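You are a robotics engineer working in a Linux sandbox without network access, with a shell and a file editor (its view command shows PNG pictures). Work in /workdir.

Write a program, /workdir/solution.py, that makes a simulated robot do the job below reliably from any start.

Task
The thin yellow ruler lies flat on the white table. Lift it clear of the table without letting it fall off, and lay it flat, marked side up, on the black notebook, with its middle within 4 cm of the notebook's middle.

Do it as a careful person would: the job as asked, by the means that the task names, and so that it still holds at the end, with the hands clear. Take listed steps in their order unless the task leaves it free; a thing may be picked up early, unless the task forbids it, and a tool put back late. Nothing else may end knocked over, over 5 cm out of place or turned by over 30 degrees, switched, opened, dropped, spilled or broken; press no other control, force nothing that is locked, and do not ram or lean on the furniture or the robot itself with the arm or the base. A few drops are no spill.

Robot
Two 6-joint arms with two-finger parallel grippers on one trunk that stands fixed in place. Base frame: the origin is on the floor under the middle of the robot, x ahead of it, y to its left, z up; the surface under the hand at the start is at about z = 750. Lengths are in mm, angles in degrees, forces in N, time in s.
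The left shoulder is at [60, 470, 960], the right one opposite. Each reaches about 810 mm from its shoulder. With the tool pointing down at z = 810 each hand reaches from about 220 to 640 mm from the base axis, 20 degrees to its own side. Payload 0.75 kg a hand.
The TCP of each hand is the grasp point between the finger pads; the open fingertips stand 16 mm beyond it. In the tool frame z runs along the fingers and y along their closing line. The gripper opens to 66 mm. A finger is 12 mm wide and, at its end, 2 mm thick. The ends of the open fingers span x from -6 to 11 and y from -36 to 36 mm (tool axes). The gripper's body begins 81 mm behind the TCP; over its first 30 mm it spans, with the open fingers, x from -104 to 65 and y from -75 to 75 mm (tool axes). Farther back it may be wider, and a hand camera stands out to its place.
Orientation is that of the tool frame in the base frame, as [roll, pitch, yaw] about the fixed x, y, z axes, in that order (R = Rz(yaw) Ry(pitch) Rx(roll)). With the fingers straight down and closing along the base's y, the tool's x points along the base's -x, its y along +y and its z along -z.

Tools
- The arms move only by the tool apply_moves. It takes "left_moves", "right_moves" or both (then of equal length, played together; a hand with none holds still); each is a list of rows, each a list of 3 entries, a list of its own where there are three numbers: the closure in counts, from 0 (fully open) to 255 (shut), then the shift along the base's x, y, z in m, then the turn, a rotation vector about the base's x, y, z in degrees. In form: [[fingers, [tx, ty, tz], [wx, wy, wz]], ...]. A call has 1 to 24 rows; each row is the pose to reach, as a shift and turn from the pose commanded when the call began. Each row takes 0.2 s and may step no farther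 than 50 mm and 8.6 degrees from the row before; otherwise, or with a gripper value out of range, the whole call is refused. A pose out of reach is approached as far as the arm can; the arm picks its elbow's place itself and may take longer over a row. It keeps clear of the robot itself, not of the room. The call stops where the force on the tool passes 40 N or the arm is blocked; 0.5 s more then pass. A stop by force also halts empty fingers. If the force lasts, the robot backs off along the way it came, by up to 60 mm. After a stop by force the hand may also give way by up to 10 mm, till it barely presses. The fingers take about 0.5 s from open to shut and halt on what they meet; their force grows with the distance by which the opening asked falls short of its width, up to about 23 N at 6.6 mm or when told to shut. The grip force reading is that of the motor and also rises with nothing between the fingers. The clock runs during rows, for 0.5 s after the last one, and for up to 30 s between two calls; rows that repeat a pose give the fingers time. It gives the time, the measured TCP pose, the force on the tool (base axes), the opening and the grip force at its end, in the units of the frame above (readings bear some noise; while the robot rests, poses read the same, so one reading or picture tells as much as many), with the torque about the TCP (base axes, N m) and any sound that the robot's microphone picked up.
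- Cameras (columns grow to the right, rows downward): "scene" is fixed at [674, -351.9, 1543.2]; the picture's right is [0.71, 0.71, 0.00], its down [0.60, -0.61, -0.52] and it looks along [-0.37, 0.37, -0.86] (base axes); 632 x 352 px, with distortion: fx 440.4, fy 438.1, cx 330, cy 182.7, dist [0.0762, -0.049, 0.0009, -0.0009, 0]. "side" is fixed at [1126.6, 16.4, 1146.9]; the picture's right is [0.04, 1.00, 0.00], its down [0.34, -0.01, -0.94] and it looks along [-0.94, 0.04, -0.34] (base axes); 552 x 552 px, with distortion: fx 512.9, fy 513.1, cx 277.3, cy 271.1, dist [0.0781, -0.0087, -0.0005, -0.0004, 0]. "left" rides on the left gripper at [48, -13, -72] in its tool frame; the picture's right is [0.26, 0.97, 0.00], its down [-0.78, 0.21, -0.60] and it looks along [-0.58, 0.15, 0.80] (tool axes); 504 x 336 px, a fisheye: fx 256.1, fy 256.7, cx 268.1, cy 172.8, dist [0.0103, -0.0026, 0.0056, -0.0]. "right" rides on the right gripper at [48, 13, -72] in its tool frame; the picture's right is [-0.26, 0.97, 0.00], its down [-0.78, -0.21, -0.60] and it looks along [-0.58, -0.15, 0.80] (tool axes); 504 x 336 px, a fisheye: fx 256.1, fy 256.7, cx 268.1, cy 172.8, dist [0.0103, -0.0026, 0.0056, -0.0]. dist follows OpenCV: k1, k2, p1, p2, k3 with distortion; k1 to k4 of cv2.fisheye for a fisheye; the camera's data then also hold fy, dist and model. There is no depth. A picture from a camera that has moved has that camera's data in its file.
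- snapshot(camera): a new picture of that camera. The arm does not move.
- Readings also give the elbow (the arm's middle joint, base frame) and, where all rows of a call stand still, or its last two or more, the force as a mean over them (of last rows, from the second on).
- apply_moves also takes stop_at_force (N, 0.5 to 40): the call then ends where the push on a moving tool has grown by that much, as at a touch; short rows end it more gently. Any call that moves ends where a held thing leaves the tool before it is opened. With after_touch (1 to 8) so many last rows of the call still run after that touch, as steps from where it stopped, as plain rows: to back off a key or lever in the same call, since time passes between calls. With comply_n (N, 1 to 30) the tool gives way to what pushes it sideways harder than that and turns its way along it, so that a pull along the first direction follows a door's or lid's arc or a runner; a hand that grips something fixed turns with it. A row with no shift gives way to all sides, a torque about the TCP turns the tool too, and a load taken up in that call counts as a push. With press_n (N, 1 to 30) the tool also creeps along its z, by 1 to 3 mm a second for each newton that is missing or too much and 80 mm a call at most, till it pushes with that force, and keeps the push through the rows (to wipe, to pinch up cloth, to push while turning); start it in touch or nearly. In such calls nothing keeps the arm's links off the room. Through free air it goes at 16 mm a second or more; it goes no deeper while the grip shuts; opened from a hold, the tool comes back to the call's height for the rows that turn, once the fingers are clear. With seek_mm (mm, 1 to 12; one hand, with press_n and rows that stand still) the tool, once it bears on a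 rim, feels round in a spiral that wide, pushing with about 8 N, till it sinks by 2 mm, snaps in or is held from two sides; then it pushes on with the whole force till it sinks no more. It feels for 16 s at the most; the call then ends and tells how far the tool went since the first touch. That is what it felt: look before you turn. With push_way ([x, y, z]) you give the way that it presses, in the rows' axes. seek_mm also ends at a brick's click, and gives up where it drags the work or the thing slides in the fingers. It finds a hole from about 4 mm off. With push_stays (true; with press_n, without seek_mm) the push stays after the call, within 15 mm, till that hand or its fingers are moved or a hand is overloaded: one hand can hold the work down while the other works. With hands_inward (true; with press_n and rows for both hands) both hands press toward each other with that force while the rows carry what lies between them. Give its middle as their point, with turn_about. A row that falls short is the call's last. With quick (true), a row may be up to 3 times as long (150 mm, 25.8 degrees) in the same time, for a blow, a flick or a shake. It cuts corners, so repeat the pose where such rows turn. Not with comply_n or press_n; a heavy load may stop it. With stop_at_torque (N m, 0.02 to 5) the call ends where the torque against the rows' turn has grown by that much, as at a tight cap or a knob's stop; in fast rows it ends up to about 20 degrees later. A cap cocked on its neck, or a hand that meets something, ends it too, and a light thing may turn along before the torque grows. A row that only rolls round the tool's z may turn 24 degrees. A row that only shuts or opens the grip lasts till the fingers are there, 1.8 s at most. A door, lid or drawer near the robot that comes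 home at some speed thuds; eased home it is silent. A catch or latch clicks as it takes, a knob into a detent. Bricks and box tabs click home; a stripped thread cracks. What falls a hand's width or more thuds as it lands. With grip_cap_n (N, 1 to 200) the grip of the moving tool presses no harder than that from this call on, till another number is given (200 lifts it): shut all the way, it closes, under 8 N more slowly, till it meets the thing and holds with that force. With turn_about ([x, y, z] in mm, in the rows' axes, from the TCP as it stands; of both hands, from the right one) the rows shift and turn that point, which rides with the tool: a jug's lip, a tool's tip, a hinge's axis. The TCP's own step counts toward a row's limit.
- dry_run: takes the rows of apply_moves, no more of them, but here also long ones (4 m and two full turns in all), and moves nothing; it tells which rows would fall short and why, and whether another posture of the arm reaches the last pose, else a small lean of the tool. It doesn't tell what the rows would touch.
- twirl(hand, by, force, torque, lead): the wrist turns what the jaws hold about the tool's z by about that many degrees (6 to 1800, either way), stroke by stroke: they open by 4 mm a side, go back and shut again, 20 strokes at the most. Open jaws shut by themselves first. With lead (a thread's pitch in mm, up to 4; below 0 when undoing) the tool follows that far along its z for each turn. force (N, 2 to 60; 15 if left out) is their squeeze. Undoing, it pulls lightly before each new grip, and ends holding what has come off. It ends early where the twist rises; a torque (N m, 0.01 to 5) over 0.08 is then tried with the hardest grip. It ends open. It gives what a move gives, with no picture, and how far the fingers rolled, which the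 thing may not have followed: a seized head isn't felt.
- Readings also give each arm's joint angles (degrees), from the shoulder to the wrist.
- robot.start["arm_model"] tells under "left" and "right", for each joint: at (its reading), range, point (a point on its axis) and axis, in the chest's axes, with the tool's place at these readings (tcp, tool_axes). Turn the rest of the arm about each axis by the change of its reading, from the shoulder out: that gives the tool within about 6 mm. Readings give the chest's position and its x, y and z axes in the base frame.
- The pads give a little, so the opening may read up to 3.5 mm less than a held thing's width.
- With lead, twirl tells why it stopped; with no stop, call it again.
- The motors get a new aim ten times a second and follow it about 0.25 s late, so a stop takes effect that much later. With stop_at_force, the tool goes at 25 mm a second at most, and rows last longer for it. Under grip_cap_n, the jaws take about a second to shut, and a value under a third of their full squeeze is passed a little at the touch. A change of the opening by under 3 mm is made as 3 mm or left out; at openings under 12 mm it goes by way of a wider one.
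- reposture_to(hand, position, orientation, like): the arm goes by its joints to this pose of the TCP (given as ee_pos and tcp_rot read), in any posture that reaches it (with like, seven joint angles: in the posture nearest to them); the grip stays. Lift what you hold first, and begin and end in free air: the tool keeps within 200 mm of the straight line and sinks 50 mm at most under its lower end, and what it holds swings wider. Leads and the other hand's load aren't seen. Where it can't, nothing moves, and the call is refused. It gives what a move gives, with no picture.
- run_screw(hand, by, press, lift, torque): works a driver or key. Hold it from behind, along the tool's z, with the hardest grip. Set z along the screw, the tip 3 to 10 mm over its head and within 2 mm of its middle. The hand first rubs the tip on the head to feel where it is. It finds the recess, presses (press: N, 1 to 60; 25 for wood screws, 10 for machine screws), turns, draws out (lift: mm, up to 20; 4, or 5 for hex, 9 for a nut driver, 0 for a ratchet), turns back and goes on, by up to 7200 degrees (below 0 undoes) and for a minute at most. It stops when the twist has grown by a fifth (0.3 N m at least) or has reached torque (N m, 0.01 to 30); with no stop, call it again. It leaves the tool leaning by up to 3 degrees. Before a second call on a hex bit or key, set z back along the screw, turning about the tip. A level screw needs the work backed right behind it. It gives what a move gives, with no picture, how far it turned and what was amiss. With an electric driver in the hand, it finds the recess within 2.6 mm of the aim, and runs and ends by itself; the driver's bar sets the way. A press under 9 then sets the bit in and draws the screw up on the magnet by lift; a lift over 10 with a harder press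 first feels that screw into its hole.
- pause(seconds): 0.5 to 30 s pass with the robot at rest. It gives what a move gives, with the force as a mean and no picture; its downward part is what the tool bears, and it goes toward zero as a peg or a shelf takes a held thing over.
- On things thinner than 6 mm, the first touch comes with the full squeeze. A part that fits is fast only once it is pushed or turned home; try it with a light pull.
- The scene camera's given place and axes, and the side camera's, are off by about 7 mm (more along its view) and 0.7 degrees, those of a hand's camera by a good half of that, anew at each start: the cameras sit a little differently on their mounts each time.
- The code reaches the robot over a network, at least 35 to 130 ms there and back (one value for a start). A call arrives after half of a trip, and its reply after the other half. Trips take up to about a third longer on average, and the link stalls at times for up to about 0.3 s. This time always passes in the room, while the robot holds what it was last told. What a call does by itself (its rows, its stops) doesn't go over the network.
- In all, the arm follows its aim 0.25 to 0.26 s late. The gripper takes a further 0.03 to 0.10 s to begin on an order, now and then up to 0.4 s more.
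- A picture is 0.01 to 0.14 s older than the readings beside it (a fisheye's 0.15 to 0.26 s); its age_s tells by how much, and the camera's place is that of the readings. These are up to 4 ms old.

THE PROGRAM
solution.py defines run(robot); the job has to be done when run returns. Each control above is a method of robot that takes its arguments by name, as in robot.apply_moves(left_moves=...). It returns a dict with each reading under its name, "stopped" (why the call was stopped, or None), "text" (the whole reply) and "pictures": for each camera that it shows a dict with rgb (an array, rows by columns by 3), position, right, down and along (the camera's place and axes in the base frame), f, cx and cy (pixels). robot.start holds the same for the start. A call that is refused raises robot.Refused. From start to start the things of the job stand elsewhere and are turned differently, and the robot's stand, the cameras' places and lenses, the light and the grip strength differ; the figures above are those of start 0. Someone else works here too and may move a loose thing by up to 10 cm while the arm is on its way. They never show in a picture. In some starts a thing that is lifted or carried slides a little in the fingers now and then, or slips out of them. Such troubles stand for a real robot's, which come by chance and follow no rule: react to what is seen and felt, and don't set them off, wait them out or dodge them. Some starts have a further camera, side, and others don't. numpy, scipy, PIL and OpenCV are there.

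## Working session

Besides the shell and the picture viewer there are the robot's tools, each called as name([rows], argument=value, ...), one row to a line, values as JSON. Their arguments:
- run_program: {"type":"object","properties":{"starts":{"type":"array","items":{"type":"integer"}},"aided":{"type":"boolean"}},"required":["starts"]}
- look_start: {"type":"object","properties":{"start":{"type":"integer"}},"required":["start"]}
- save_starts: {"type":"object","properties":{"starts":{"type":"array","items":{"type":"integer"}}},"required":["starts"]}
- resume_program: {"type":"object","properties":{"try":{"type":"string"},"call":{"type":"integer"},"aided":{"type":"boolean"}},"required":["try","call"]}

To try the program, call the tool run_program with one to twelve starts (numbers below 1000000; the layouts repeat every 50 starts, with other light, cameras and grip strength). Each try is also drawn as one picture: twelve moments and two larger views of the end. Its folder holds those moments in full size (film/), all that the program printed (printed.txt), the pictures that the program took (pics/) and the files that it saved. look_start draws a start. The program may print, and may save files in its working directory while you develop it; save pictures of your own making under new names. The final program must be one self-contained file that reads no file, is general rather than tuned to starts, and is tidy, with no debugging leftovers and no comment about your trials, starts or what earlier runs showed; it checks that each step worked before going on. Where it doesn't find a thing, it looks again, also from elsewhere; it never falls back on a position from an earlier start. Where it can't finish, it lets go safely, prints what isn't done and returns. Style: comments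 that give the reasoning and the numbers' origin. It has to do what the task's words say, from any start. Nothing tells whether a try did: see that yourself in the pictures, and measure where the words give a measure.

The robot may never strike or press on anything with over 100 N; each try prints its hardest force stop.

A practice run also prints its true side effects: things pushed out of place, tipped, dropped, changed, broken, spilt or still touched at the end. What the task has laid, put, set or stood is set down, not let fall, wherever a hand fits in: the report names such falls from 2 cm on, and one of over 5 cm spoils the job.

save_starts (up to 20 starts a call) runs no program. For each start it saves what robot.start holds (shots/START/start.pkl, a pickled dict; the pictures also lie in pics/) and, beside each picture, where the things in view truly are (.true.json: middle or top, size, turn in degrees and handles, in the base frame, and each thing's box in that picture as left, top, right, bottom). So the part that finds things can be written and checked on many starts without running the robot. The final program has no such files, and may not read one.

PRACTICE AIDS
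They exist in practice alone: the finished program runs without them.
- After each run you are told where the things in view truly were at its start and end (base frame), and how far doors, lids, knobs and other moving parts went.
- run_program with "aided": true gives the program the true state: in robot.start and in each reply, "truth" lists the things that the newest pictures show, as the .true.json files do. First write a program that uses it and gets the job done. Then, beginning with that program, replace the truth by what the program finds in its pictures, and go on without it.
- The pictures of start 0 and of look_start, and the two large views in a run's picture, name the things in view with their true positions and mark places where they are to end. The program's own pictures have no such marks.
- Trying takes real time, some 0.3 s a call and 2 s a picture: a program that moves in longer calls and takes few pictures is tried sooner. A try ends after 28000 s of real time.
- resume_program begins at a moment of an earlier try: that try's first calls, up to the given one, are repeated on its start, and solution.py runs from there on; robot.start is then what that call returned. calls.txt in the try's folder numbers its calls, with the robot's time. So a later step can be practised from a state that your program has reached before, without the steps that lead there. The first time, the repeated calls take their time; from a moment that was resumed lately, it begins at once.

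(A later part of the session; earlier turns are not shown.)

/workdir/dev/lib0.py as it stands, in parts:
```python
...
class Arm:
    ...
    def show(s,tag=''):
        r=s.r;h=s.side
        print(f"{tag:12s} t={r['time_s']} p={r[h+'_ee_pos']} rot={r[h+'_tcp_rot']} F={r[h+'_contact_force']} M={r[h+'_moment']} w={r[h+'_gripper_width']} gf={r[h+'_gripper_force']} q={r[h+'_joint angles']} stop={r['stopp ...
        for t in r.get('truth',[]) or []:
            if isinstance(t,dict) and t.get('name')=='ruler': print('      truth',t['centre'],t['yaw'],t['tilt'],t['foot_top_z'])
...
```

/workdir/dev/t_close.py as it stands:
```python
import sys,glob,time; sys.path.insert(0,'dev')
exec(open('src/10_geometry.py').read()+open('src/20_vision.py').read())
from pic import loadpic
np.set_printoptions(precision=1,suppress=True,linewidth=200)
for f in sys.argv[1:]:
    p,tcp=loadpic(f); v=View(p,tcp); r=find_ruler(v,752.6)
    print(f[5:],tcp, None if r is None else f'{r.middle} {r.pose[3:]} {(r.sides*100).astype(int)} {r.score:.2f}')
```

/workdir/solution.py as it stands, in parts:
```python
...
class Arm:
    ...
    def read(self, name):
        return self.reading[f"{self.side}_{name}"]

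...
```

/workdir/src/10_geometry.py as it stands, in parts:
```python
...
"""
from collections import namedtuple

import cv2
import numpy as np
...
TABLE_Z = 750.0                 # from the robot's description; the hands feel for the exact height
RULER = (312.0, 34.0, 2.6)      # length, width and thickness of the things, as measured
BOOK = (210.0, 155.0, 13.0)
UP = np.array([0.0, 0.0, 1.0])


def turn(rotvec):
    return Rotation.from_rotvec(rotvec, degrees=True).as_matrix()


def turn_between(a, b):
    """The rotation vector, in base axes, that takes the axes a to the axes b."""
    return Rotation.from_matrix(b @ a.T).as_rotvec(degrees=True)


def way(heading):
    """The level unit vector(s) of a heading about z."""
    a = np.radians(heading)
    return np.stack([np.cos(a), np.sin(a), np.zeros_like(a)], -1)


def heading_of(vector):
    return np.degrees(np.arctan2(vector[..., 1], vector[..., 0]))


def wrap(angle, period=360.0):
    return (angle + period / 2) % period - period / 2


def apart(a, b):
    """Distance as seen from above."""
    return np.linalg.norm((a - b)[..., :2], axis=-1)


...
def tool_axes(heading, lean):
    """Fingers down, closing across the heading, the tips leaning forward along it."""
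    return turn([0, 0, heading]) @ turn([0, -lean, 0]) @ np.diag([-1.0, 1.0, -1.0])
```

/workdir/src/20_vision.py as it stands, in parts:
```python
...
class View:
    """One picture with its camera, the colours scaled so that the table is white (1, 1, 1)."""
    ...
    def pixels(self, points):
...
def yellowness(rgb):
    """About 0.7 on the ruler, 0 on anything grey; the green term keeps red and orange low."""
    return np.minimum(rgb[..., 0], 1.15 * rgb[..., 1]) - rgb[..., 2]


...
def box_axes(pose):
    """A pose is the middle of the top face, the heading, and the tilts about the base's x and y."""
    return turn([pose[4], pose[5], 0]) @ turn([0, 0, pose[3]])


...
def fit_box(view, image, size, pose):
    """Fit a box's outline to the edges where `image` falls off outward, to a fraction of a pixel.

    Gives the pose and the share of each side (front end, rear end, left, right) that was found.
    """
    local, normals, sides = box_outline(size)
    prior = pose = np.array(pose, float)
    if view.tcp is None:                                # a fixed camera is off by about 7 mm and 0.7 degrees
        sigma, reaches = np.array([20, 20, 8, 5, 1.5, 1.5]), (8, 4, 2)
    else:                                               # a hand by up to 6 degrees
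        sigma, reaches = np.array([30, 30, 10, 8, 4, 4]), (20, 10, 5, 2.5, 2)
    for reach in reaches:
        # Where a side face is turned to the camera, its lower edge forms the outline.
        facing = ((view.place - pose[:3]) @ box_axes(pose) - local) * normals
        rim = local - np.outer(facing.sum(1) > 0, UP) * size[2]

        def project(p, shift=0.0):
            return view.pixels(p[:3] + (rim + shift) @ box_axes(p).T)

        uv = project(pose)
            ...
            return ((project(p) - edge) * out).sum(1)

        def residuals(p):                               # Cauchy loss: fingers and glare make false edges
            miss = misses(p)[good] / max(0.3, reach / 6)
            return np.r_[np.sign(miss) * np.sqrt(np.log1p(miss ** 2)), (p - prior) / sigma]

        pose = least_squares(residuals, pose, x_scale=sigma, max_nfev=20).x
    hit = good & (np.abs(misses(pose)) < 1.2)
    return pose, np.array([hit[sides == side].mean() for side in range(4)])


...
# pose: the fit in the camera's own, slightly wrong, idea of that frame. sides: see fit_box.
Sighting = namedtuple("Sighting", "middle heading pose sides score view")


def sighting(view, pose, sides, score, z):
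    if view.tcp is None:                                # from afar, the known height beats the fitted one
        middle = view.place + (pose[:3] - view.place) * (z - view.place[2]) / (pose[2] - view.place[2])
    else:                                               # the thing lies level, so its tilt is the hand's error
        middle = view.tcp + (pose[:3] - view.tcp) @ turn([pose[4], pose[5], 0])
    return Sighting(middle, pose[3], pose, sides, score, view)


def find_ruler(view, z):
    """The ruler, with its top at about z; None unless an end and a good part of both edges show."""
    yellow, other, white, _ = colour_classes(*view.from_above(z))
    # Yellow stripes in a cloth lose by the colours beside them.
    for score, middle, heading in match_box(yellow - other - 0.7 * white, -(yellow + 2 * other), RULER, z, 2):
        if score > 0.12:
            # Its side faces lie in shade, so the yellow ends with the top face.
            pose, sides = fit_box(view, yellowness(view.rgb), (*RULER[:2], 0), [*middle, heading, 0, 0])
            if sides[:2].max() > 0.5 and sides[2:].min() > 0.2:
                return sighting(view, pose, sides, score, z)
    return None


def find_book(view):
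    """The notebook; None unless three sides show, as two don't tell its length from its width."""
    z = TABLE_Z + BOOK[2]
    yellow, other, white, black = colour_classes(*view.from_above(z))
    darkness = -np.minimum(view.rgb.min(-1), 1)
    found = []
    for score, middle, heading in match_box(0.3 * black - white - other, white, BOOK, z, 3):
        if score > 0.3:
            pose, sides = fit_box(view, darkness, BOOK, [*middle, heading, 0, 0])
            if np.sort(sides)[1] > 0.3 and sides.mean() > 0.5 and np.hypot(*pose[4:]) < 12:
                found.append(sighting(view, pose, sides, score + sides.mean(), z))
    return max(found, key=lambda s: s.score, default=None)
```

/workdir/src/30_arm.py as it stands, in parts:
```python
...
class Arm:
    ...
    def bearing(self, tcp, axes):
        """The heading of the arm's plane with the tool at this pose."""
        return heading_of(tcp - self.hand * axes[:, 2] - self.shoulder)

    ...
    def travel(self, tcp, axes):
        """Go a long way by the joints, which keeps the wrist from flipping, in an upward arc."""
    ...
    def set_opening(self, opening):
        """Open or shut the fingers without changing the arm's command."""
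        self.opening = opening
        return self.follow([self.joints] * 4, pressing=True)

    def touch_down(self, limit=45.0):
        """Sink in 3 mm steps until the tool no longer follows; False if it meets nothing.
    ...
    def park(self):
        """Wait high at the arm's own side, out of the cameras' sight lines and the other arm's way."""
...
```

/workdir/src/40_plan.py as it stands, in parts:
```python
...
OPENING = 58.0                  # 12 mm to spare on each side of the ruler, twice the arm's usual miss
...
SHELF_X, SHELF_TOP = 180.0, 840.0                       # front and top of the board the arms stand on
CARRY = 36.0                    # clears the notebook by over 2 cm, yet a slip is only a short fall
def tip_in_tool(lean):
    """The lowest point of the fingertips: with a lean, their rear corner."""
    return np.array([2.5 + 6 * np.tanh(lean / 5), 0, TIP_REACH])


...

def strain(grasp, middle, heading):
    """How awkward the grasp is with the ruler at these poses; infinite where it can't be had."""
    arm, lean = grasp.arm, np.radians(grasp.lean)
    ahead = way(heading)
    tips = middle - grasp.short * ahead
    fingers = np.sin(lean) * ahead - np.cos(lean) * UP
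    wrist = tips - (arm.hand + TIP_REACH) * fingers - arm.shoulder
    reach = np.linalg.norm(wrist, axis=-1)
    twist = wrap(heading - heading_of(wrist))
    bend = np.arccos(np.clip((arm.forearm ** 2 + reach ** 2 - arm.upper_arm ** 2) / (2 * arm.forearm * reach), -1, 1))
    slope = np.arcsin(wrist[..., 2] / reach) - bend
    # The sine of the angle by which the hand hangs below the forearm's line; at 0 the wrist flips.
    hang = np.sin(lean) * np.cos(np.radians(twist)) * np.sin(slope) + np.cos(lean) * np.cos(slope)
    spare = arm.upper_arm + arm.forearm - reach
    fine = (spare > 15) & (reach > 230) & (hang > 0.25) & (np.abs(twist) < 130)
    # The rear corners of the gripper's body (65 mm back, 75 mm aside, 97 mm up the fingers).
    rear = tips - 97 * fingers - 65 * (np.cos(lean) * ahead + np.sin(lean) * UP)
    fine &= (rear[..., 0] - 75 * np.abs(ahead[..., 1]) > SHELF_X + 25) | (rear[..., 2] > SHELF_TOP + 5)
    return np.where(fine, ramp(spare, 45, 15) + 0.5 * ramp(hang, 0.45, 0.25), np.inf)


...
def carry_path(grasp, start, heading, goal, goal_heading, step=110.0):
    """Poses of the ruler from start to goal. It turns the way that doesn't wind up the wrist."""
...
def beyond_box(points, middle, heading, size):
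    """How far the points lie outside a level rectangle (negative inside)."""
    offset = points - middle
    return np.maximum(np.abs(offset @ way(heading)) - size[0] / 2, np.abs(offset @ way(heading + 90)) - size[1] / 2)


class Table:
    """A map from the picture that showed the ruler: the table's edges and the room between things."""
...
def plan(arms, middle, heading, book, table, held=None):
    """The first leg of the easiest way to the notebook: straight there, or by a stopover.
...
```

View /workdir/view/a.png

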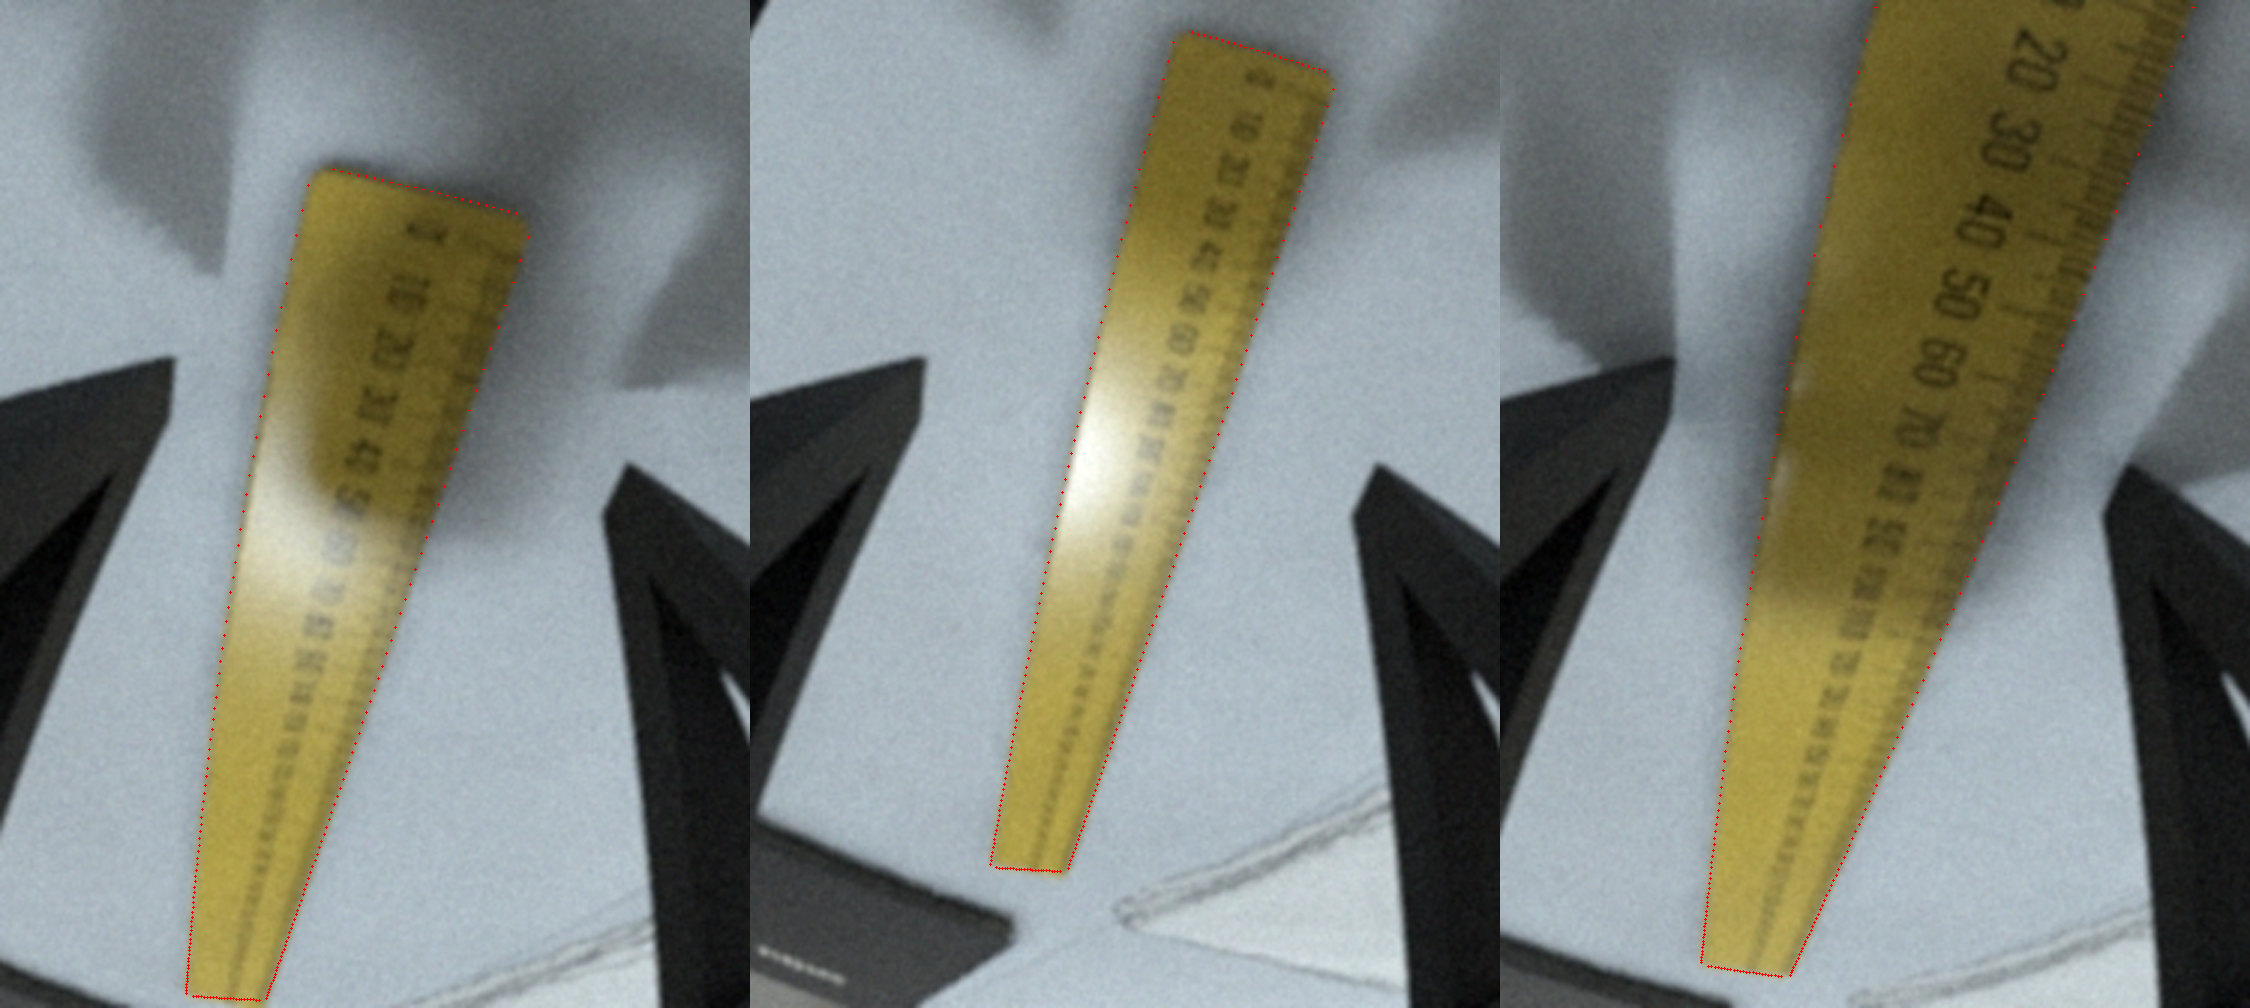

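```bash
cd /workdir; python3 - <<'E'
s=open('src/20_vision.py').read()
s=s.replace('''    prior = pose = np.array(pose, float)
    if view.tcp is None:                                # a fixed camera is off by about 7 mm and 0.7 degrees
        sigma, reaches = np.array([20, 20, 8, 5, 1.5, 1.5]), (8, 4, 2)
    else:                                               # a hand by up to 6 degrees
        sigma, reaches = np.array([30, 30, 10, 8, 4, 4]), (20, 10, 5, 2.5, 2)
''','''    # A seventh number lets blur swell or shrink the outline, which would otherwise pass for a tilt.
    prior = pose = np.r_[pose, 0.0]
    if view.tcp is None:                                # a fixed camera is off by about 7 mm and 0.7 degrees
        sigma, reaches = np.array([20, 20, 8, 5, 1.5, 1.5, 0.3]), (8, 4, 2)
    else:                                               # a hand by up to 6 degrees
        sigma, reaches = np.array([30, 30, 10, 8, 4, 4, 0.3]), (20, 10, 5, 2.5, 2)
''')
s=s.replace("return view.pixels(p[:3] + (rim + shift) @ box_axes(p).T)","return view.pixels(p[:3] + (rim + p[6] * normals + shift) @ box_axes(p).T)")
s=s.replace("    return pose, np.array([hit","    return pose[:6], np.array([hit")
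s=s.replace('''            # Its side faces lie in shade, so the yellow ends with the top face.
            pose, sides = fit_box(view, yellowness(view.rgb), (*RULER[:2], 0), [*middle, heading, 0, 0])
            if sides[:2].max() > 0.5 and sides[2:].min() > 0.2:
                return sighting(view, pose, sides, score, z)
    return None
''','''            found = fit_ruler(view, [*middle, heading, 0, 0])
            if found:
                return found
    return None
''')
s=s.replace('''def find_ruler(view, z):
    """The ruler, with its top at about z; None unless an end and a good part of both edges show."""
''','''def fit_ruler(view, guess):
    """The ruler near a guessed pose; None unless an end and a good part of both edges show."""
    pose, sides = fit_box(view, yellowness(view.rgb), RULER_FACE, guess)
    return sighting(view, pose, sides, guess[2]) if sides[:2].max() > 0.5 and sides[2:].min() > 0.2 else None


def find_ruler(view, z):
    """The ruler, anywhere with its top at about z, or None."""
''')
s=s.replace('"middle heading pose sides score view"','"middle heading pose sides view"')
s=s.replace("def sighting(view, pose, sides, score, z):","def sighting(view, pose, sides, z):").replace("Sighting(middle, pose[3], pose, sides, score, view)","Sighting(middle, pose[3], pose, sides, view)")
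s=s.replace('''                found.append(sighting(view, pose, sides, score + sides.mean(), z))
    return max(found, key=lambda s: s.score, default=None)''','''                found.append((score + sides.mean(), sighting(view, pose, sides, z)))
    return max(found, key=lambda entry: entry[0])[1] if found else None''')
open('src/20_vision.py','w').write(s)
s=open('src/10_geometry.py').read()
s=s.replace('''BOOK = (210.0, 155.0, 13.0)
''','''BOOK = (210.0, 155.0, 13.0)
RULER_FACE = (312.0, 32.8, 0.0)                         # the part that shows yellow; the sides lie in shade
''')
open('src/10_geometry.py','w').write(s)
for f in ('dev/t_det.py','dev/t_close.py'):
    t=open(f).read().replace('f.score','f.sides.mean()').replace(' {r.score:.2f}',''); open(f,'w').write(t)
E
cat > src/50_job.py <<'E'


# ---------------------------------------------------------------- the job

HOVER, LOW = 75.0, 14.0         # tip heights for the first and the last look; the hand judges height to 6 mm
# 10 mm under the ruler's width gives the full squeeze, yet a ruler that escapes isn't stood on edge.
PINCH = 24.0
ON_TARGET = 28.0                # the 40 mm allowed, less what a picture may misjudge
ROUNDS = 10


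class Trouble(Exception):
    """A step didn't work. The hand lets go safely, and the next round starts with a fresh look."""


def tool_pose(grasp, middle, heading, tilt):
    """TCP and tool axes, as the arm reads them, that put the fingertips level with the ruler's underside."""
    axes = tool_axes(heading, grasp.lean)
    return middle - grasp.short * way(heading) - RULER[2] * UP - axes @ tip_in_tool(grasp.lean), tilt @ axes


def tilt_of(seen):
    """By how much the hand's read axes are off, from a thing that lies level."""
    return turn([*np.clip(seen.pose[4:], -8, 8), 0])


class Job:
    def __init__(self, robot):
        self.robot = robot
        self.arms = [Arm(robot, "left"), Arm(robot, "right")]
        self.fixed_cameras = [name for name in ("scene", "side") if name in robot.start["pictures"]]

    def view(self, camera, tcp=None):
        return View(self.robot.snapshot(camera=camera)["pictures"][camera], tcp)

    def hand_view(self, arm):
        return self.view(arm.side, arm.tcp)

    def all_views(self):
        """Pictures from ever more places, each taken only when it is asked for."""
        for camera in self.fixed_cameras:
            yield self.view(camera)
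        for x, y in ((380, 100), (330, 300), (300, -40), (450, 220)):
            for arm in self.arms:
                outward = np.sign(arm.shoulder[1])
                try:
                    arm.travel(np.array([x, y * outward, 1060.0]), tool_axes(-30.0 * outward, -5))
                    yield self.hand_view(arm)
                finally:
                    arm.park()

    def survey(self):
        """The ruler and the notebook, from one picture if possible, with both hands out of the way."""
        for arm in self.arms:
            arm.park()
        ruler = book = None
        with closing(self.all_views()) as views:
            for count, view in enumerate(views, 1):
                pair = find_ruler(view, TABLE_Z + RULER[2]), find_book(view)
                ruler, book = pair if all(pair) else (ruler or pair[0], book or pair[1])
                if all(pair) or ruler and book and count >= len(self.fixed_cameras):
                    break
        if not (ruler and book):
            raise Trouble("the %s can't be seen" % ("notebook" if ruler else "ruler"))
        raised = sighting(ruler.view, ruler.pose, ruler.sides, TABLE_Z + BOOK[2] + RULER[2])
        if beyond_box(raised.middle, book.middle, book.heading, BOOK) < 0:
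            ruler = raised
        return ruler, book

    def line_up(self, leg, ruler):
        """Bring the open fingers down astride the ruler, levelled and centred by the hand's own pictures."""
        grasp, arm = leg.grasp, leg.grasp.arm
        middle, heading, tilt, height = ruler.middle, leg.heading, np.eye(3), HOVER
        arm.opening = OPENING
        arm.travel(*tool_pose(grasp, middle + height * UP, heading, tilt))
        misses = 0
        for _ in range(9):
            seen = find_ruler(self.hand_view(arm), ruler.middle[2])
            if seen is None:                            # glare moves with the camera, and height widens the view
                misses, height = misses + 1, HOVER + 40 * misses
                if misses > 3:
                    raise Trouble("the hand's camera doesn't find the ruler")
                arm.move(arm.tcp + 15 * UP, arm.axes)
                arm.move(*tool_pose(grasp, middle + height * UP + 25 * (-1) ** misses * way(heading), heading, tilt))
                continue
            middle, heading, tilt = seen.middle, heading + wrap(seen.heading - heading, 180), tilt_of(seen)
            if not np.isfinite(strain(grasp, middle, heading, margin=0)):
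                raise Trouble("the ruler lies beyond this grasp's reach")
            tcp, axes = tool_pose(grasp, middle, heading, tilt)
            off = np.abs((arm.tcp - tcp) @ turn([0, 0, heading]))
            roll, _, yaw = np.abs(turn_between(axes, arm.axes) @ turn([0, 0, heading]))
            if height == LOW and off[0] < 15 and off[1] < 6 and roll < 1.5 and yaw < 4:
                return seen, heading
            if off[2] < 30 and (off[1] > 10 or yaw > 10):                   # don't sweep over the ruler
                arm.move(arm.tcp + 25 * UP, arm.axes)
            height = LOW if height < HOVER and off[1] < 12 and yaw < 8 else 40.0
            arm.move(tcp + height * UP, axes)
        raise Trouble("the hand doesn't come to rest astride the ruler")

    def pinch(self, arm):
        """Feel for the surface, close on the ruler's edges, and lift it straight up."""
        if not arm.touch_down():
            raise Trouble("the fingertips meet no surface")
        if arm.set_opening(PINCH):                      # a stop halts the fingers and lifts the hand
            arm.set_opening(OPENING)
            arm.touch_down()
            arm.set_opening(PINCH)
        if not holds(arm):
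            raise Trouble("the fingers missed the ruler's edges")

    def do_leg(self, leg, ruler, book):
        arm = leg.grasp.arm
        seen, heading = self.line_up(leg, ruler)
        self.pinch(arm)
        load = Load(leg.grasp, seen.middle, heading, tilt_of(seen))
        load.move(load.middle + 14 * UP, heading, step=7)
        table = Table(ruler, book)
        if apart(seen.middle, ruler.middle) < 45:       # else it was moved, and tells nothing of the camera
            table.shift = (seen.middle - ruler.middle) * [1, 1, 0]
        book = book._replace(middle=book.middle + table.shift)
        height = seen.middle[2] - ruler.middle[2] + TABLE_Z + RULER[2] + CARRY
        load.move(np.r_[load.middle[:2], height], heading)
        arrived = False
        for _ in range(6):
            book = self.look_again(load, book, table, height) if arrived else book
            leg = plan(self.arms, load.middle, load.heading, book, table, held=leg.grasp)
            if leg is None:
                raise Trouble("there is no way on with this grasp")
            if arrived and apart(load.middle, leg.goal) < (12 if leg.final else 35):
                break
            for middle, heading in list(zip(*carry_path(leg.grasp, load.middle, load.heading, leg.goal, leg.goal_heading)))[1:]:
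                load.move(np.r_[middle[:2], height], heading)
            arrived = True
        load.move(load.middle - (CARRY - LOW - (BOOK[2] if leg.final else 0)) * UP, load.heading, step=7)
        self.let_go(arm)

    def look_again(self, load, book, table, height):
        """Where the notebook is now, measured from the held ruler in the same picture."""
        arm = load.grasp.arm
        view = self.hand_view(arm)
        load.update(view)
        near = find_book(view)
        if near:
            return near
        for camera in self.fixed_cameras:
            view = self.view(camera)
            ruler, again = find_ruler(view, TABLE_Z + RULER[2] + CARRY), find_book(view)
            if ruler and again:
                return again._replace(middle=again.middle + (load.middle - ruler.middle) * [1, 1, 0])
        return book

    def let_go(self, arm):
        """Set down what the hand holds, open, and rise clear."""
        if holds(arm):
            arm.touch_down(70)
        if arm.tcp[2] < TABLE_Z + 110:
            arm.set_opening(OPENING)
            arm.move(arm.tcp + 25 * UP, arm.axes, step=8)
            arm.move(np.r_[arm.tcp[:2], TABLE_Z + 120], arm.axes, step=25)

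    def round(self):
        """Look, and do the next leg; True if the ruler already lies where it should."""
        ruler, book = self.survey()
        if apart(ruler.middle, book.middle) < ON_TARGET:
            return True
        leg = plan(self.arms, ruler.middle, ruler.heading, book, Table(ruler, book))
        if leg is None:
            raise Trouble("no grasp within the arms' reach gets the ruler to the notebook")
        try:
            self.do_leg(leg, ruler, book)
        finally:
            self.let_go(leg.grasp.arm)
        return False


def holds(arm):
    """Told to close further, the fingers stand at the ruler's width (the pads give up to 3.5 mm)."""
    return arm.opening == PINCH and RULER[1] - 4 < arm.width < RULER[1] + 2


class Load:
    """The ruler in a hand: where it is in the fingers, and how to keep it level."""

    def __init__(self, grasp, middle, heading, tilt):
        self.grasp, self.arm = grasp, grasp.arm
        tcp, axes = self.arm.tcp, self.arm.axes
        # The fingers have centred the ruler and turned it square to them.
        self.inner_axes = axes.T @ tilt @ turn([0, 0, heading_of(np.cross(axes[:, 1], UP))])
        self.inner = axes.T @ tilt @ (middle - tcp) * [1, 0, 1]
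        # The hand's tilt error comes from the joints, so it turns with the arm's plane.
        self.error = turn_between(np.eye(3), tilt) @ turn([0, 0, self.arm.bearing(tcp, axes)])

    def tilt(self, tcp, axes):
        return turn(turn([0, 0, self.arm.bearing(tcp, axes)]) @ self.error)

    @property
    def middle(self):
        tcp, axes = self.arm.tcp, self.arm.axes
        return tcp + self.tilt(tcp, axes).T @ axes @ self.inner

    @property
    def heading(self):
        return heading_of(self.arm.axes @ self.inner_axes[:, 0])

    def update(self, view):
        """See whether the ruler has slid or swung in the fingers."""
        tcp, axes = self.arm.tcp, self.arm.axes
        lean = turn_between(turn([0, 0, self.heading]), axes @ self.inner_axes)
        seen = fit_ruler(view, [*(tcp + axes @ self.inner), self.heading, *lean[:2]])
        if seen:
            self.inner, self.inner_axes = axes.T @ (seen.pose[:3] - tcp), axes.T @ box_axes(seen.pose)

    def move(self, middle, heading, step=15.0):
        level = turn([0, 0, heading]) @ self.inner_axes.T
        tcp = middle - level @ self.inner
        if self.arm.move(tcp, self.tilt(tcp, level) @ level, step):
            raise Trouble("the hand met something on the way")
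        if not holds(self.arm):
            raise Trouble("the ruler slipped out of the fingers")


def run(robot):
    job, last = Job(robot), "it isn't there yet"
    for _ in range(ROUNDS):
        try:
            if job.round():
                print("Done: the ruler lies on the notebook.")
                return
        except (Trouble, robot.Refused) as trouble:
            last = trouble
            print("Starting afresh:", trouble)
    print("Not done: the ruler doesn't lie on the notebook's middle; the last trouble:", last)
E
python3 - <<'E'
s=open('/workdir/src/10_geometry.py').read()
s=s.replace("from collections import namedtuple\n","from collections import namedtuple\nfrom contextlib import closing\n"); open('/workdir/src/10_geometry.py','w').write(s)
s=open('/workdir/src/40_plan.py').read()
s=s.replace('''def strain(grasp, middle, heading):
    """How awkward the grasp is with the ruler at these poses; infinite where it can't be had."""''','''def strain(grasp, middle, heading, margin=1.0):
    """How awkward the grasp is with the ruler at these poses; infinite where it can't be had.

    The margin allows for a distant camera's error; it is 0 once the hand has seen for itself.
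    """''')
s=s.replace("fine = (spare > 15) & (reach > 230) & (hang > 0.25) & (np.abs(twist) < 130)","fine = (spare > 15 * margin) & (reach > 200 + 30 * margin)\n    fine &= (hang > 0.15 + 0.1 * margin) & (np.abs(twist) < 140 - 10 * margin)")
s=s.replace("> SHELF_X + 25) |","> SHELF_X + 10 + 15 * margin) |")
open('/workdir/src/40_plan.py','w').write(s)
E
cat > dev/debug.py <<'E'


# ---- development only: logging wrappers (never part of the final program)
np.set_printoptions(precision=1, suppress=True, linewidth=220)
_T = {}
def _tr(n):
    t = _T.get(n)
    return '' if t is None else f"[T {n[0]} {t['centre']} y{t['yaw']} t{t['tilt']} z{t['foot_top_z']}]"
def _wrap(cls, name, after):
    f = getattr(cls, name) if not isinstance(cls, dict) else cls[name]
    def g(*a, **k):
        r = f(*a, **k); after(r, *a, **k); return r
    if isinstance(cls, dict): cls[name] = g
    else: setattr(cls, name, g)
def _view(self, camera, tcp=None):
    r = self.robot.snapshot(camera=camera); _T.clear(); _T['cam'] = camera
    for t in r.get('truth', []): _T[t['name']] = t
    return View(r['pictures'][camera], tcp)
Job.view = _view
def _s(s): return 'None' if s is None else f"{s.middle} h{s.heading:.1f} tilt{s.pose[4:]} {(s.sides*9.9).astype(int)}"
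_wrap(globals(), 'find_ruler', lambda r, v, z: print('  ruler', _T.get('cam'), _s(r), '' if v.tcp is None else f'tcp {v.tcp}', _tr('ruler')))
_wrap(globals(), 'find_book', lambda r, v: print('  book ', _T.get('cam'), _s(r), _tr('notebook')))
_wrap(globals(), 'plan', lambda l, *a, **k: print(' plan', 'None' if l is None else f"{l.grasp.arm.side} lean {l.grasp.lean} short {l.grasp.short} h {wrap(l.heading):.0f} -> {l.goal} {l.goal_heading} {'final' if l.final else 'stop'}"))
_wrap(Arm, 'follow', lambda r, s, *a, **k: r and print('  STOPPED', r, s.tcp, s.reading[s.side + '_contact_force']))
_td = Arm.touch_down
def _touch(s, *a, **k):
    zs = [s.tcp[2]]; f = s.follow
    def g(*a, **k):
        r = f(*a, **k); zs.append(s.tcp[2]); return r
    s.follow = g
    try: r = _td(s, *a, **k)
    finally: del s.follow
    print('  touch', r, np.array(zs), 'F', s.reading[s.side + '_contact_force']); return r
Arm.touch_down = _touch
_wrap(Arm, 'set_opening', lambda r, s, o: print(f'  opening {o} -> {s.width} z {s.tcp[2]} F', s.reading[s.side + '_contact_force'], 't', s.reading['time_s']))
_wrap(Load, 'move', lambda r, s, m, h, **k: print('  carried', s.middle, f'h{s.heading:.0f} miss', s.middle - m, 'w', s.arm.width))
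_up = Load.update
def _update(s, v):
    a, b = s.inner, s.inner_axes; r = _up(s, v)
    print('  in hand', a, '->', s.inner, 'swing', turn_between(b, s.inner_axes), 'at', s.middle, _tr('ruler')); return r
Load.update = _update
E
cat > build.sh <<'E'
#!/bin/sh
# ./build.sh [dev files...]  -> solution.py
cat src/*.py "$@" > solution.py && python3 -c "import ast;ast.parse(open('solution.py').read())"
E
chmod +x build.sh; ./build.sh dev/debug.py; python3 dev/t_close.py runs/006_start5/pics/0{05,49,51,59}_left.png; python3 dev/t_det.py scene 0 20
```

```text
006_start5/pics/005_left.png [449.3 246.9 787.5] [486.8 122.8 750.6] [108.9  -1.5   3. ] [100  25 100  97]
006_start5/pics/049_left.png [437.3 213.6 838.2] [479.7 114.4 752.7] [111.   -0.3  -0.1] [100 100 100 100]
006_start5/pics/051_left.png [444.2 218.2 839.2] [480.7 115.  751.6] [111.   -0.4   0.1] [100 100 100 100]
006_start5/pics/059_left.png [452.5 194.9 767.5] [480.9 117.6 750.2] [111.   -0.7  -0.2] [  0 100  92  95]
time 14.742085218429565
scene ruler missed []
  err pct50/90/max [ 9.36 19.66 30.65] yaw [0.36 0.92 1.22] score min/10/50 [0.58 1.   1.  ]
scene notebook missed []
  err pct50/90/max [ 7.98 17.55 30.33] yaw [0.61 1.15 2.19] score min/10/50 [0.66 0.77 0.92]
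```

run_program(starts=[0,2], aided=true)

```text
start 0: the program ran to its end; ended at 50 s after 32 calls; force stops 0; side effects: none; picture: runs/007_start0/film.png
truly, at the start (base frame, mm): ruler middle [464.0, 230.0, 751.0], turned 77.0 degrees; notebook middle [383.0, -137.0, 756.0], turned 63.0 degrees
truly, at the end (base frame, mm): ruler middle [380.0, -142.0, 764.0], turned 138.0 degrees; notebook middle [383.0, -137.0, 756.0], turned 63.0 degrees; pencil middle [370.0, 581.0, 754.0], turned 90.0 degrees
[750.0, 753.0]]
  ruler left [465.8 243.5 752.9] h78.8 tilt[ 1.1 -0.5] [0 9 6 7] tcp [469.7 266.3 804.2] [T r [464.0, 230.0, 751.0] y77.0 t0 z[750.0, 753.0]]
  ruler left [464.8 243.  751.9] h78.7 tilt[ 1.1 -0.5] [0 9 7 7] tcp [467.1 268.9 775.8] [T r [464.0, 230.0, 751.0] y77.0 t0 z[750.0, 753.0]]
  touch True [775.8 772.5 768.6 768.2] F [-0.5, 0.1, 8.4]
  opening 24.0 -> 33.0 z 767.8 F [-2.7, 0.4, 7.9] t 20.5
  carried [457.8 244.6 756.9] h-101 miss [-4.6  1.2 -9. ] w 33.0
  carried [457.6 245.  787.8] h-102 miss [-0.3  0.5 -0.1] w 33.0
 plan left lean 28 short 25 h -102 -> [ 387.6 -121.4  763. ] -40.0 final
  carried [438.6 154.8 787.5] h-86 miss [-1.5  1.4 -0.4] w 33.0
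  carried [423.8  62.6 789.8] h-71 miss [1.3 0.8 1.8] w 33.0
  carried [405.9 -33.  787.2] h-55 miss [ 0.8 -3.1 -0.7] w 33.0
  carried [ 387.5 -124.1  784.2] h-40 miss [-0.1 -2.7 -3.8] w 33.0
  in hand [-15.9   0.   26.6] -> [-14.9  -2.4  26.1] swing [-0.8 -0.1 -0.4] at [ 385.1 -125.3  784.1] [T r [399.0, -129.0, 783.0] y140.0 t3 z[781.0, 785.0]]
  book  left None [T n [383.0, -137.0, 756.0] y63.0 t0 z[750.0, 763.0]]
  ruler scene [ 392.5 -123.9  788.6] h140.0 tilt[0.9 0.1] [0 9 7 7]  [T r [399.0, -129.0, 783.0] y140.0 t3 z[781.0, 786.0]]
  book  scene [ 380.5 -131.2  763. ] h153.3 tilt[0.2 2.6] [0 7 5 8] [T n [383.0, -137.0, 756.0] y63.0 t0 z[750.0, 763.0]]
 plan left lean 28 short 25 h -39 -> [ 373.1 -132.6  763. ] -40.0 final
  carried [ 368.7 -135.4  781.6] h-40 miss [-4.5 -2.8 -6.4] w 33.0
  in hand [-14.9  -2.4  26.1] -> [-14.4  -1.8  25.6] swing [ 0.5  0.  -0.3] at [ 368.5 -134.5  781.8] [T r [382.0, -139.0, 780.0] y139.0 t1 z[778.0, 783.0]]
  book  left None [T n [383.0, -137.0, 756.0] y63.0 t0 z[750.0, 763.0]]
  ruler scene [ 377.2 -134.2  788.6] h138.9 tilt[ 0.5 -0.2] [0 9 7 7]  [T r [382.0, -139.0, 780.0] y139.0 t1 z[778.0, 782.0]]
  book  scene [ 380.2 -131.   763. ] h153.6 tilt[0.3 3.7] [1 7 5 9] [T n [383.0, -137.0, 756.0] y63.0 t0 z[750.0, 763.0]]
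 plan left lean 28 short 25 h -40 -> [ 371.6 -131.3  763. ] -40.0 final
  carried [ 365.9 -135.5  768.8] h-40 miss [-2.7 -1.  -4. ] w 33.0
  touch True [784.6 782.8 782.1] F [-3.9, 12.8, 5.8]
  opening 58.0 -> 57.9 z 781.9 F [1.2, -2.7, 5.1] t 41.4
  ruler scene [ 369.4 -133.6  752.6] h138.6 tilt[-0.1  0.6] [9 9 9 9]  [T r [380.0, -142.0, 764.0] y138.0 t0 z[763.0, 766.0]]
  book  scene [ 379.8 -130.7  763. ] h153.8 tilt[0.3 5.1] [3 7 6 9] [T n [383.0, -137.0, 756.0] y63.0 t0 z[750.0, 763.0]]
Done: the ruler lies on the notebook.

start 2: the program ran to its end; ended at 82 s after 61 calls; force stops 0; side effects: none; picture: runs/007_start2/film.png
truly, at the start (base frame, mm): ruler middle [486.0, 245.0, 751.0], turned 112.0 degrees; notebook middle [554.0, -110.0, 756.0], turned 106.0 degrees; pencil middle [420.0, 528.0, 754.0], turned 90.0 degrees; top muslin square middle [746.0, 204.0, 757.0], its own corners [[867.0, 104.0, 757.0], [873.0, 318.0, 757.0], [636.0, 316.0, 758.0], [604.0, 74.0, 756.0]], 100% lying open; muslin square middle [745.0, 205.0, 756.0], its own corners [[867.0, 85.0, 753.0], [876.0, 327.0, 761.0], [628.0, 326.0, 754.0], [602.0, 78.0, 756.0]], 100% lying open; muslin square middle [749.0, 207.0, 754.0], its own corners [[883.0, 86.0, 753.0], [881.0, 337.0, 753.0], [621.0, 330.0, 752.0], [603.0, 74.0, 752.0]], 100% lying open; muslin square middle [752.0, 213.0, 751.0], its own corners [[899.0, 101.0, 751.0], [887.0, 328.0, 751.0], [623.0, 340.0, 751.0], [593.0, 79.0, 752.0]], 100% lying open; muslin square middle [755.0, 207.0, 755.0], its own corners [[882.0, 99.0, 755.0], [898.0, 319.0, 755.0], [633.0, 339.0, 754.0], [602.0, 69.0, 752.0]], 100% lying open; muslin square middle [756.0, 211.0, 753.0], its own corners [[895.0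, 92.0, 752.0], [884.0, 339.0, 752.0], [632.0, 340.0, 753.0], [605.0, 70.0, 752.0]], 100% lying open; muslin square middle [759.0, 215.0, 753.0], its own corners [[893.0, 100.0, 753.0], [899.0, 329.0, 751.0], [649.0, 340.0, 753.0], [591.0, 88.0, 751.0]], 100% lying open; muslin square middle [759.0, 211.0, 750.0], its own corners [[903.0, 93.0, 750.0], [895.0, 336.0, 750.0], [634.0, 340.0, 750.0], [597.0, 73.0, 751.0]], 100% lying open; muslin square middle [762.0, 207.0, 752.0], its own corners [[892.0, 88.0, 752.0], [902.0, 332.0, 750.0], [643.0, 336.0, 752.0], [606.0, 71.0, 751.0]], 100% lying open
truly, at the end (base frame, mm): ruler middle [561.0, -110.0, 764.0], turned 15.0 degrees; notebook middle [554.0, -110.0, 756.0], turned 106.0 degrees; pencil middle [420.0, 528.0, 754.0], turned 90.0 degrees
110.0, 756.0] y106.0 t0 z[750.0, 763.0]]
 plan left lean 0 short 0 h -120 -> [420.   40.  752.6] -150.0 stop
  carried [415.3  61.  754.8] h-120 miss [-1.4  1.1 -4.1] w 32.8
  touch True [772.4 769.3 766.6 766.1] F [10.2, -9.9, 11.3]
  opening 58.0 -> 57.7 z 766.2 F [4.5, -3.8, 1.1] t 38.8
  ruler scene [419.6  48.7 752.6] h59.4 tilt[0.5 1.2] [9 9 9 9]  [T r [413.0, 52.0, 751.0] y60.0 t0 z[750.0, 753.0]]
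  book  scene [ 557.6 -111.6  763. ] h16.1 tilt[-1.3  0.2] [9 9 9 6] [T n [554.0, -110.0, 756.0] y106.0 t0 z[750.0, 763.0]]
 plan right lean 20 short 0 h 59 -> [ 557.6 -111.6  763. ] 20.0 final
  ruler right [423.9  38.5 748.5] h63.9 tilt[-2.8  1.7] [9 0 5 6] tcp [417.2  46.3 831.5] [T r [413.0, 52.0, 751.0] y60.0 t0 z[750.0, 753.0]]
  ruler right [424.1  39.1 748.8] h64.0 tilt[-2.5  1.9] [9 0 5 6] tcp [425.1  41.6 804.1] [T r [413.0, 52.0, 751.0] y60.0 t0 z[750.0, 753.0]]
  ruler right [423.9  38.4 748.2] h63.9 tilt[-2.6  1.7] [9 0 6 6] tcp [426.3  42.7 780.5] [T r [413.0, 52.0, 751.0] y60.0 t0 z[750.0, 753.0]]
  touch True [780.5 776.1 773.7 771.  768.3 767.1 765.  765. ] F [-10.4, -15.3, 9.6]
  opening 24.0 -> 32.8 z 764.8 F [-9.5, -12.2, 7.2] t 61.8
  carried [420.5  36.6 751.8] h64 miss [ -1.3  -2.7 -10.4] w 32.8
  carried [420.8  37.9 784.4] h64 miss [0.3 1.3 0.2] w 32.8
 plan right lean 20 short 0 h 64 -> [ 561.9 -122.   763. ] 20.0 final
  carried [491.3 -41.7 784.7] h42 miss [-0.1  0.3  0.5] w 32.8
  carried [ 563.4 -121.3  793.7] h19 miss [1.5 0.7 9.5] w 32.8
  in hand [13.4 -0.  12.6] -> [ 9.2 -3.5 14.6] swing [ 0.3 -0.4  0.9] at [ 568.9 -123.   793.5] [T r [560.0, -109.0, 798.0] y15.0 t3 z[789.0, 807.0]]
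  book  right None [T n [554.0, -110.0, 756.0] y106.0 t0 z[750.0, 763.0]]
  ruler scene [ 554.3 -110.7  788.6] h15.5 tilt[ 0.7 -1.8] [9 6 7 4]  [T r [560.0, -109.0, 798.0] y15.0 t3 z[789.0, 807.0]]
  book  scene [ 557.9 -111.5  763. ] h15.9 tilt[-1.1 -0.2] [7 4 7 6] [T n [554.0, -110.0, 756.0] y106.0 t0 z[750.0, 763.0]]
 plan right lean 20 short 0 h 19 -> [ 572.5 -123.8  763. ] 20.0 final
  carried [ 570.  -123.9  786.8] h18 miss [ 1.1 -0.9  2.3] w 32.8
  touch True [803.7 800.6 800. ] F [-8.5, -6.3, 4.5]
  opening 58.0 -> 57.7 z 799.5 F [-10.2, -6.7, 3.6] t 75.4
  ruler scene [ 555.5 -111.7  752.6] h14.9 tilt[-0.1  0. ] [9 9 9 9]  [T r [561.0, -110.0, 764.0] y15.0 t0 z[763.0, 766.0]]
  book  scene [ 557.6 -111.6  763. ] h16.1 tilt[-1.3  0.2] [7 7 9 6] [T n [554.0, -110.0, 756.0] y106.0 t0 z[750.0, 763.0]]
Done: the ruler lies on the notebook.
```

```bash
cd /workdir; python3 - <<'E'
s=open('dev/debug.py').read()
s=s.replace("_T = {}\n","""_T = {}
import builtins, pickle
_log = open('log.txt', 'w'); _moves = []
def print(*a):
    builtins.print(*a, file=_log, flush=True)
    if not str(a[0]).startswith(' ') or 'STOPPED' in str(a[0]): builtins.print(*a)
_run = run
def run(robot):
    class R:
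        Refused = robot.Refused; start = robot.start
        def __getattr__(s, n): return getattr(robot, n)
        def apply_moves(s, **k):
            r = robot.apply_moves(**k); _moves.append((k, {a: b for a, b in r.items() if a not in ('pictures', 'text', 'truth')})); return r
    try: _run(R())
    finally: pickle.dump(({a: b for a, b in robot.start.items() if a != 'pictures'}, _moves), open('moves.pkl', 'wb'))
""",1)
open('dev/debug.py','w').write(s)
E
./build.sh dev/debug.py
```

```text
(no output)
```

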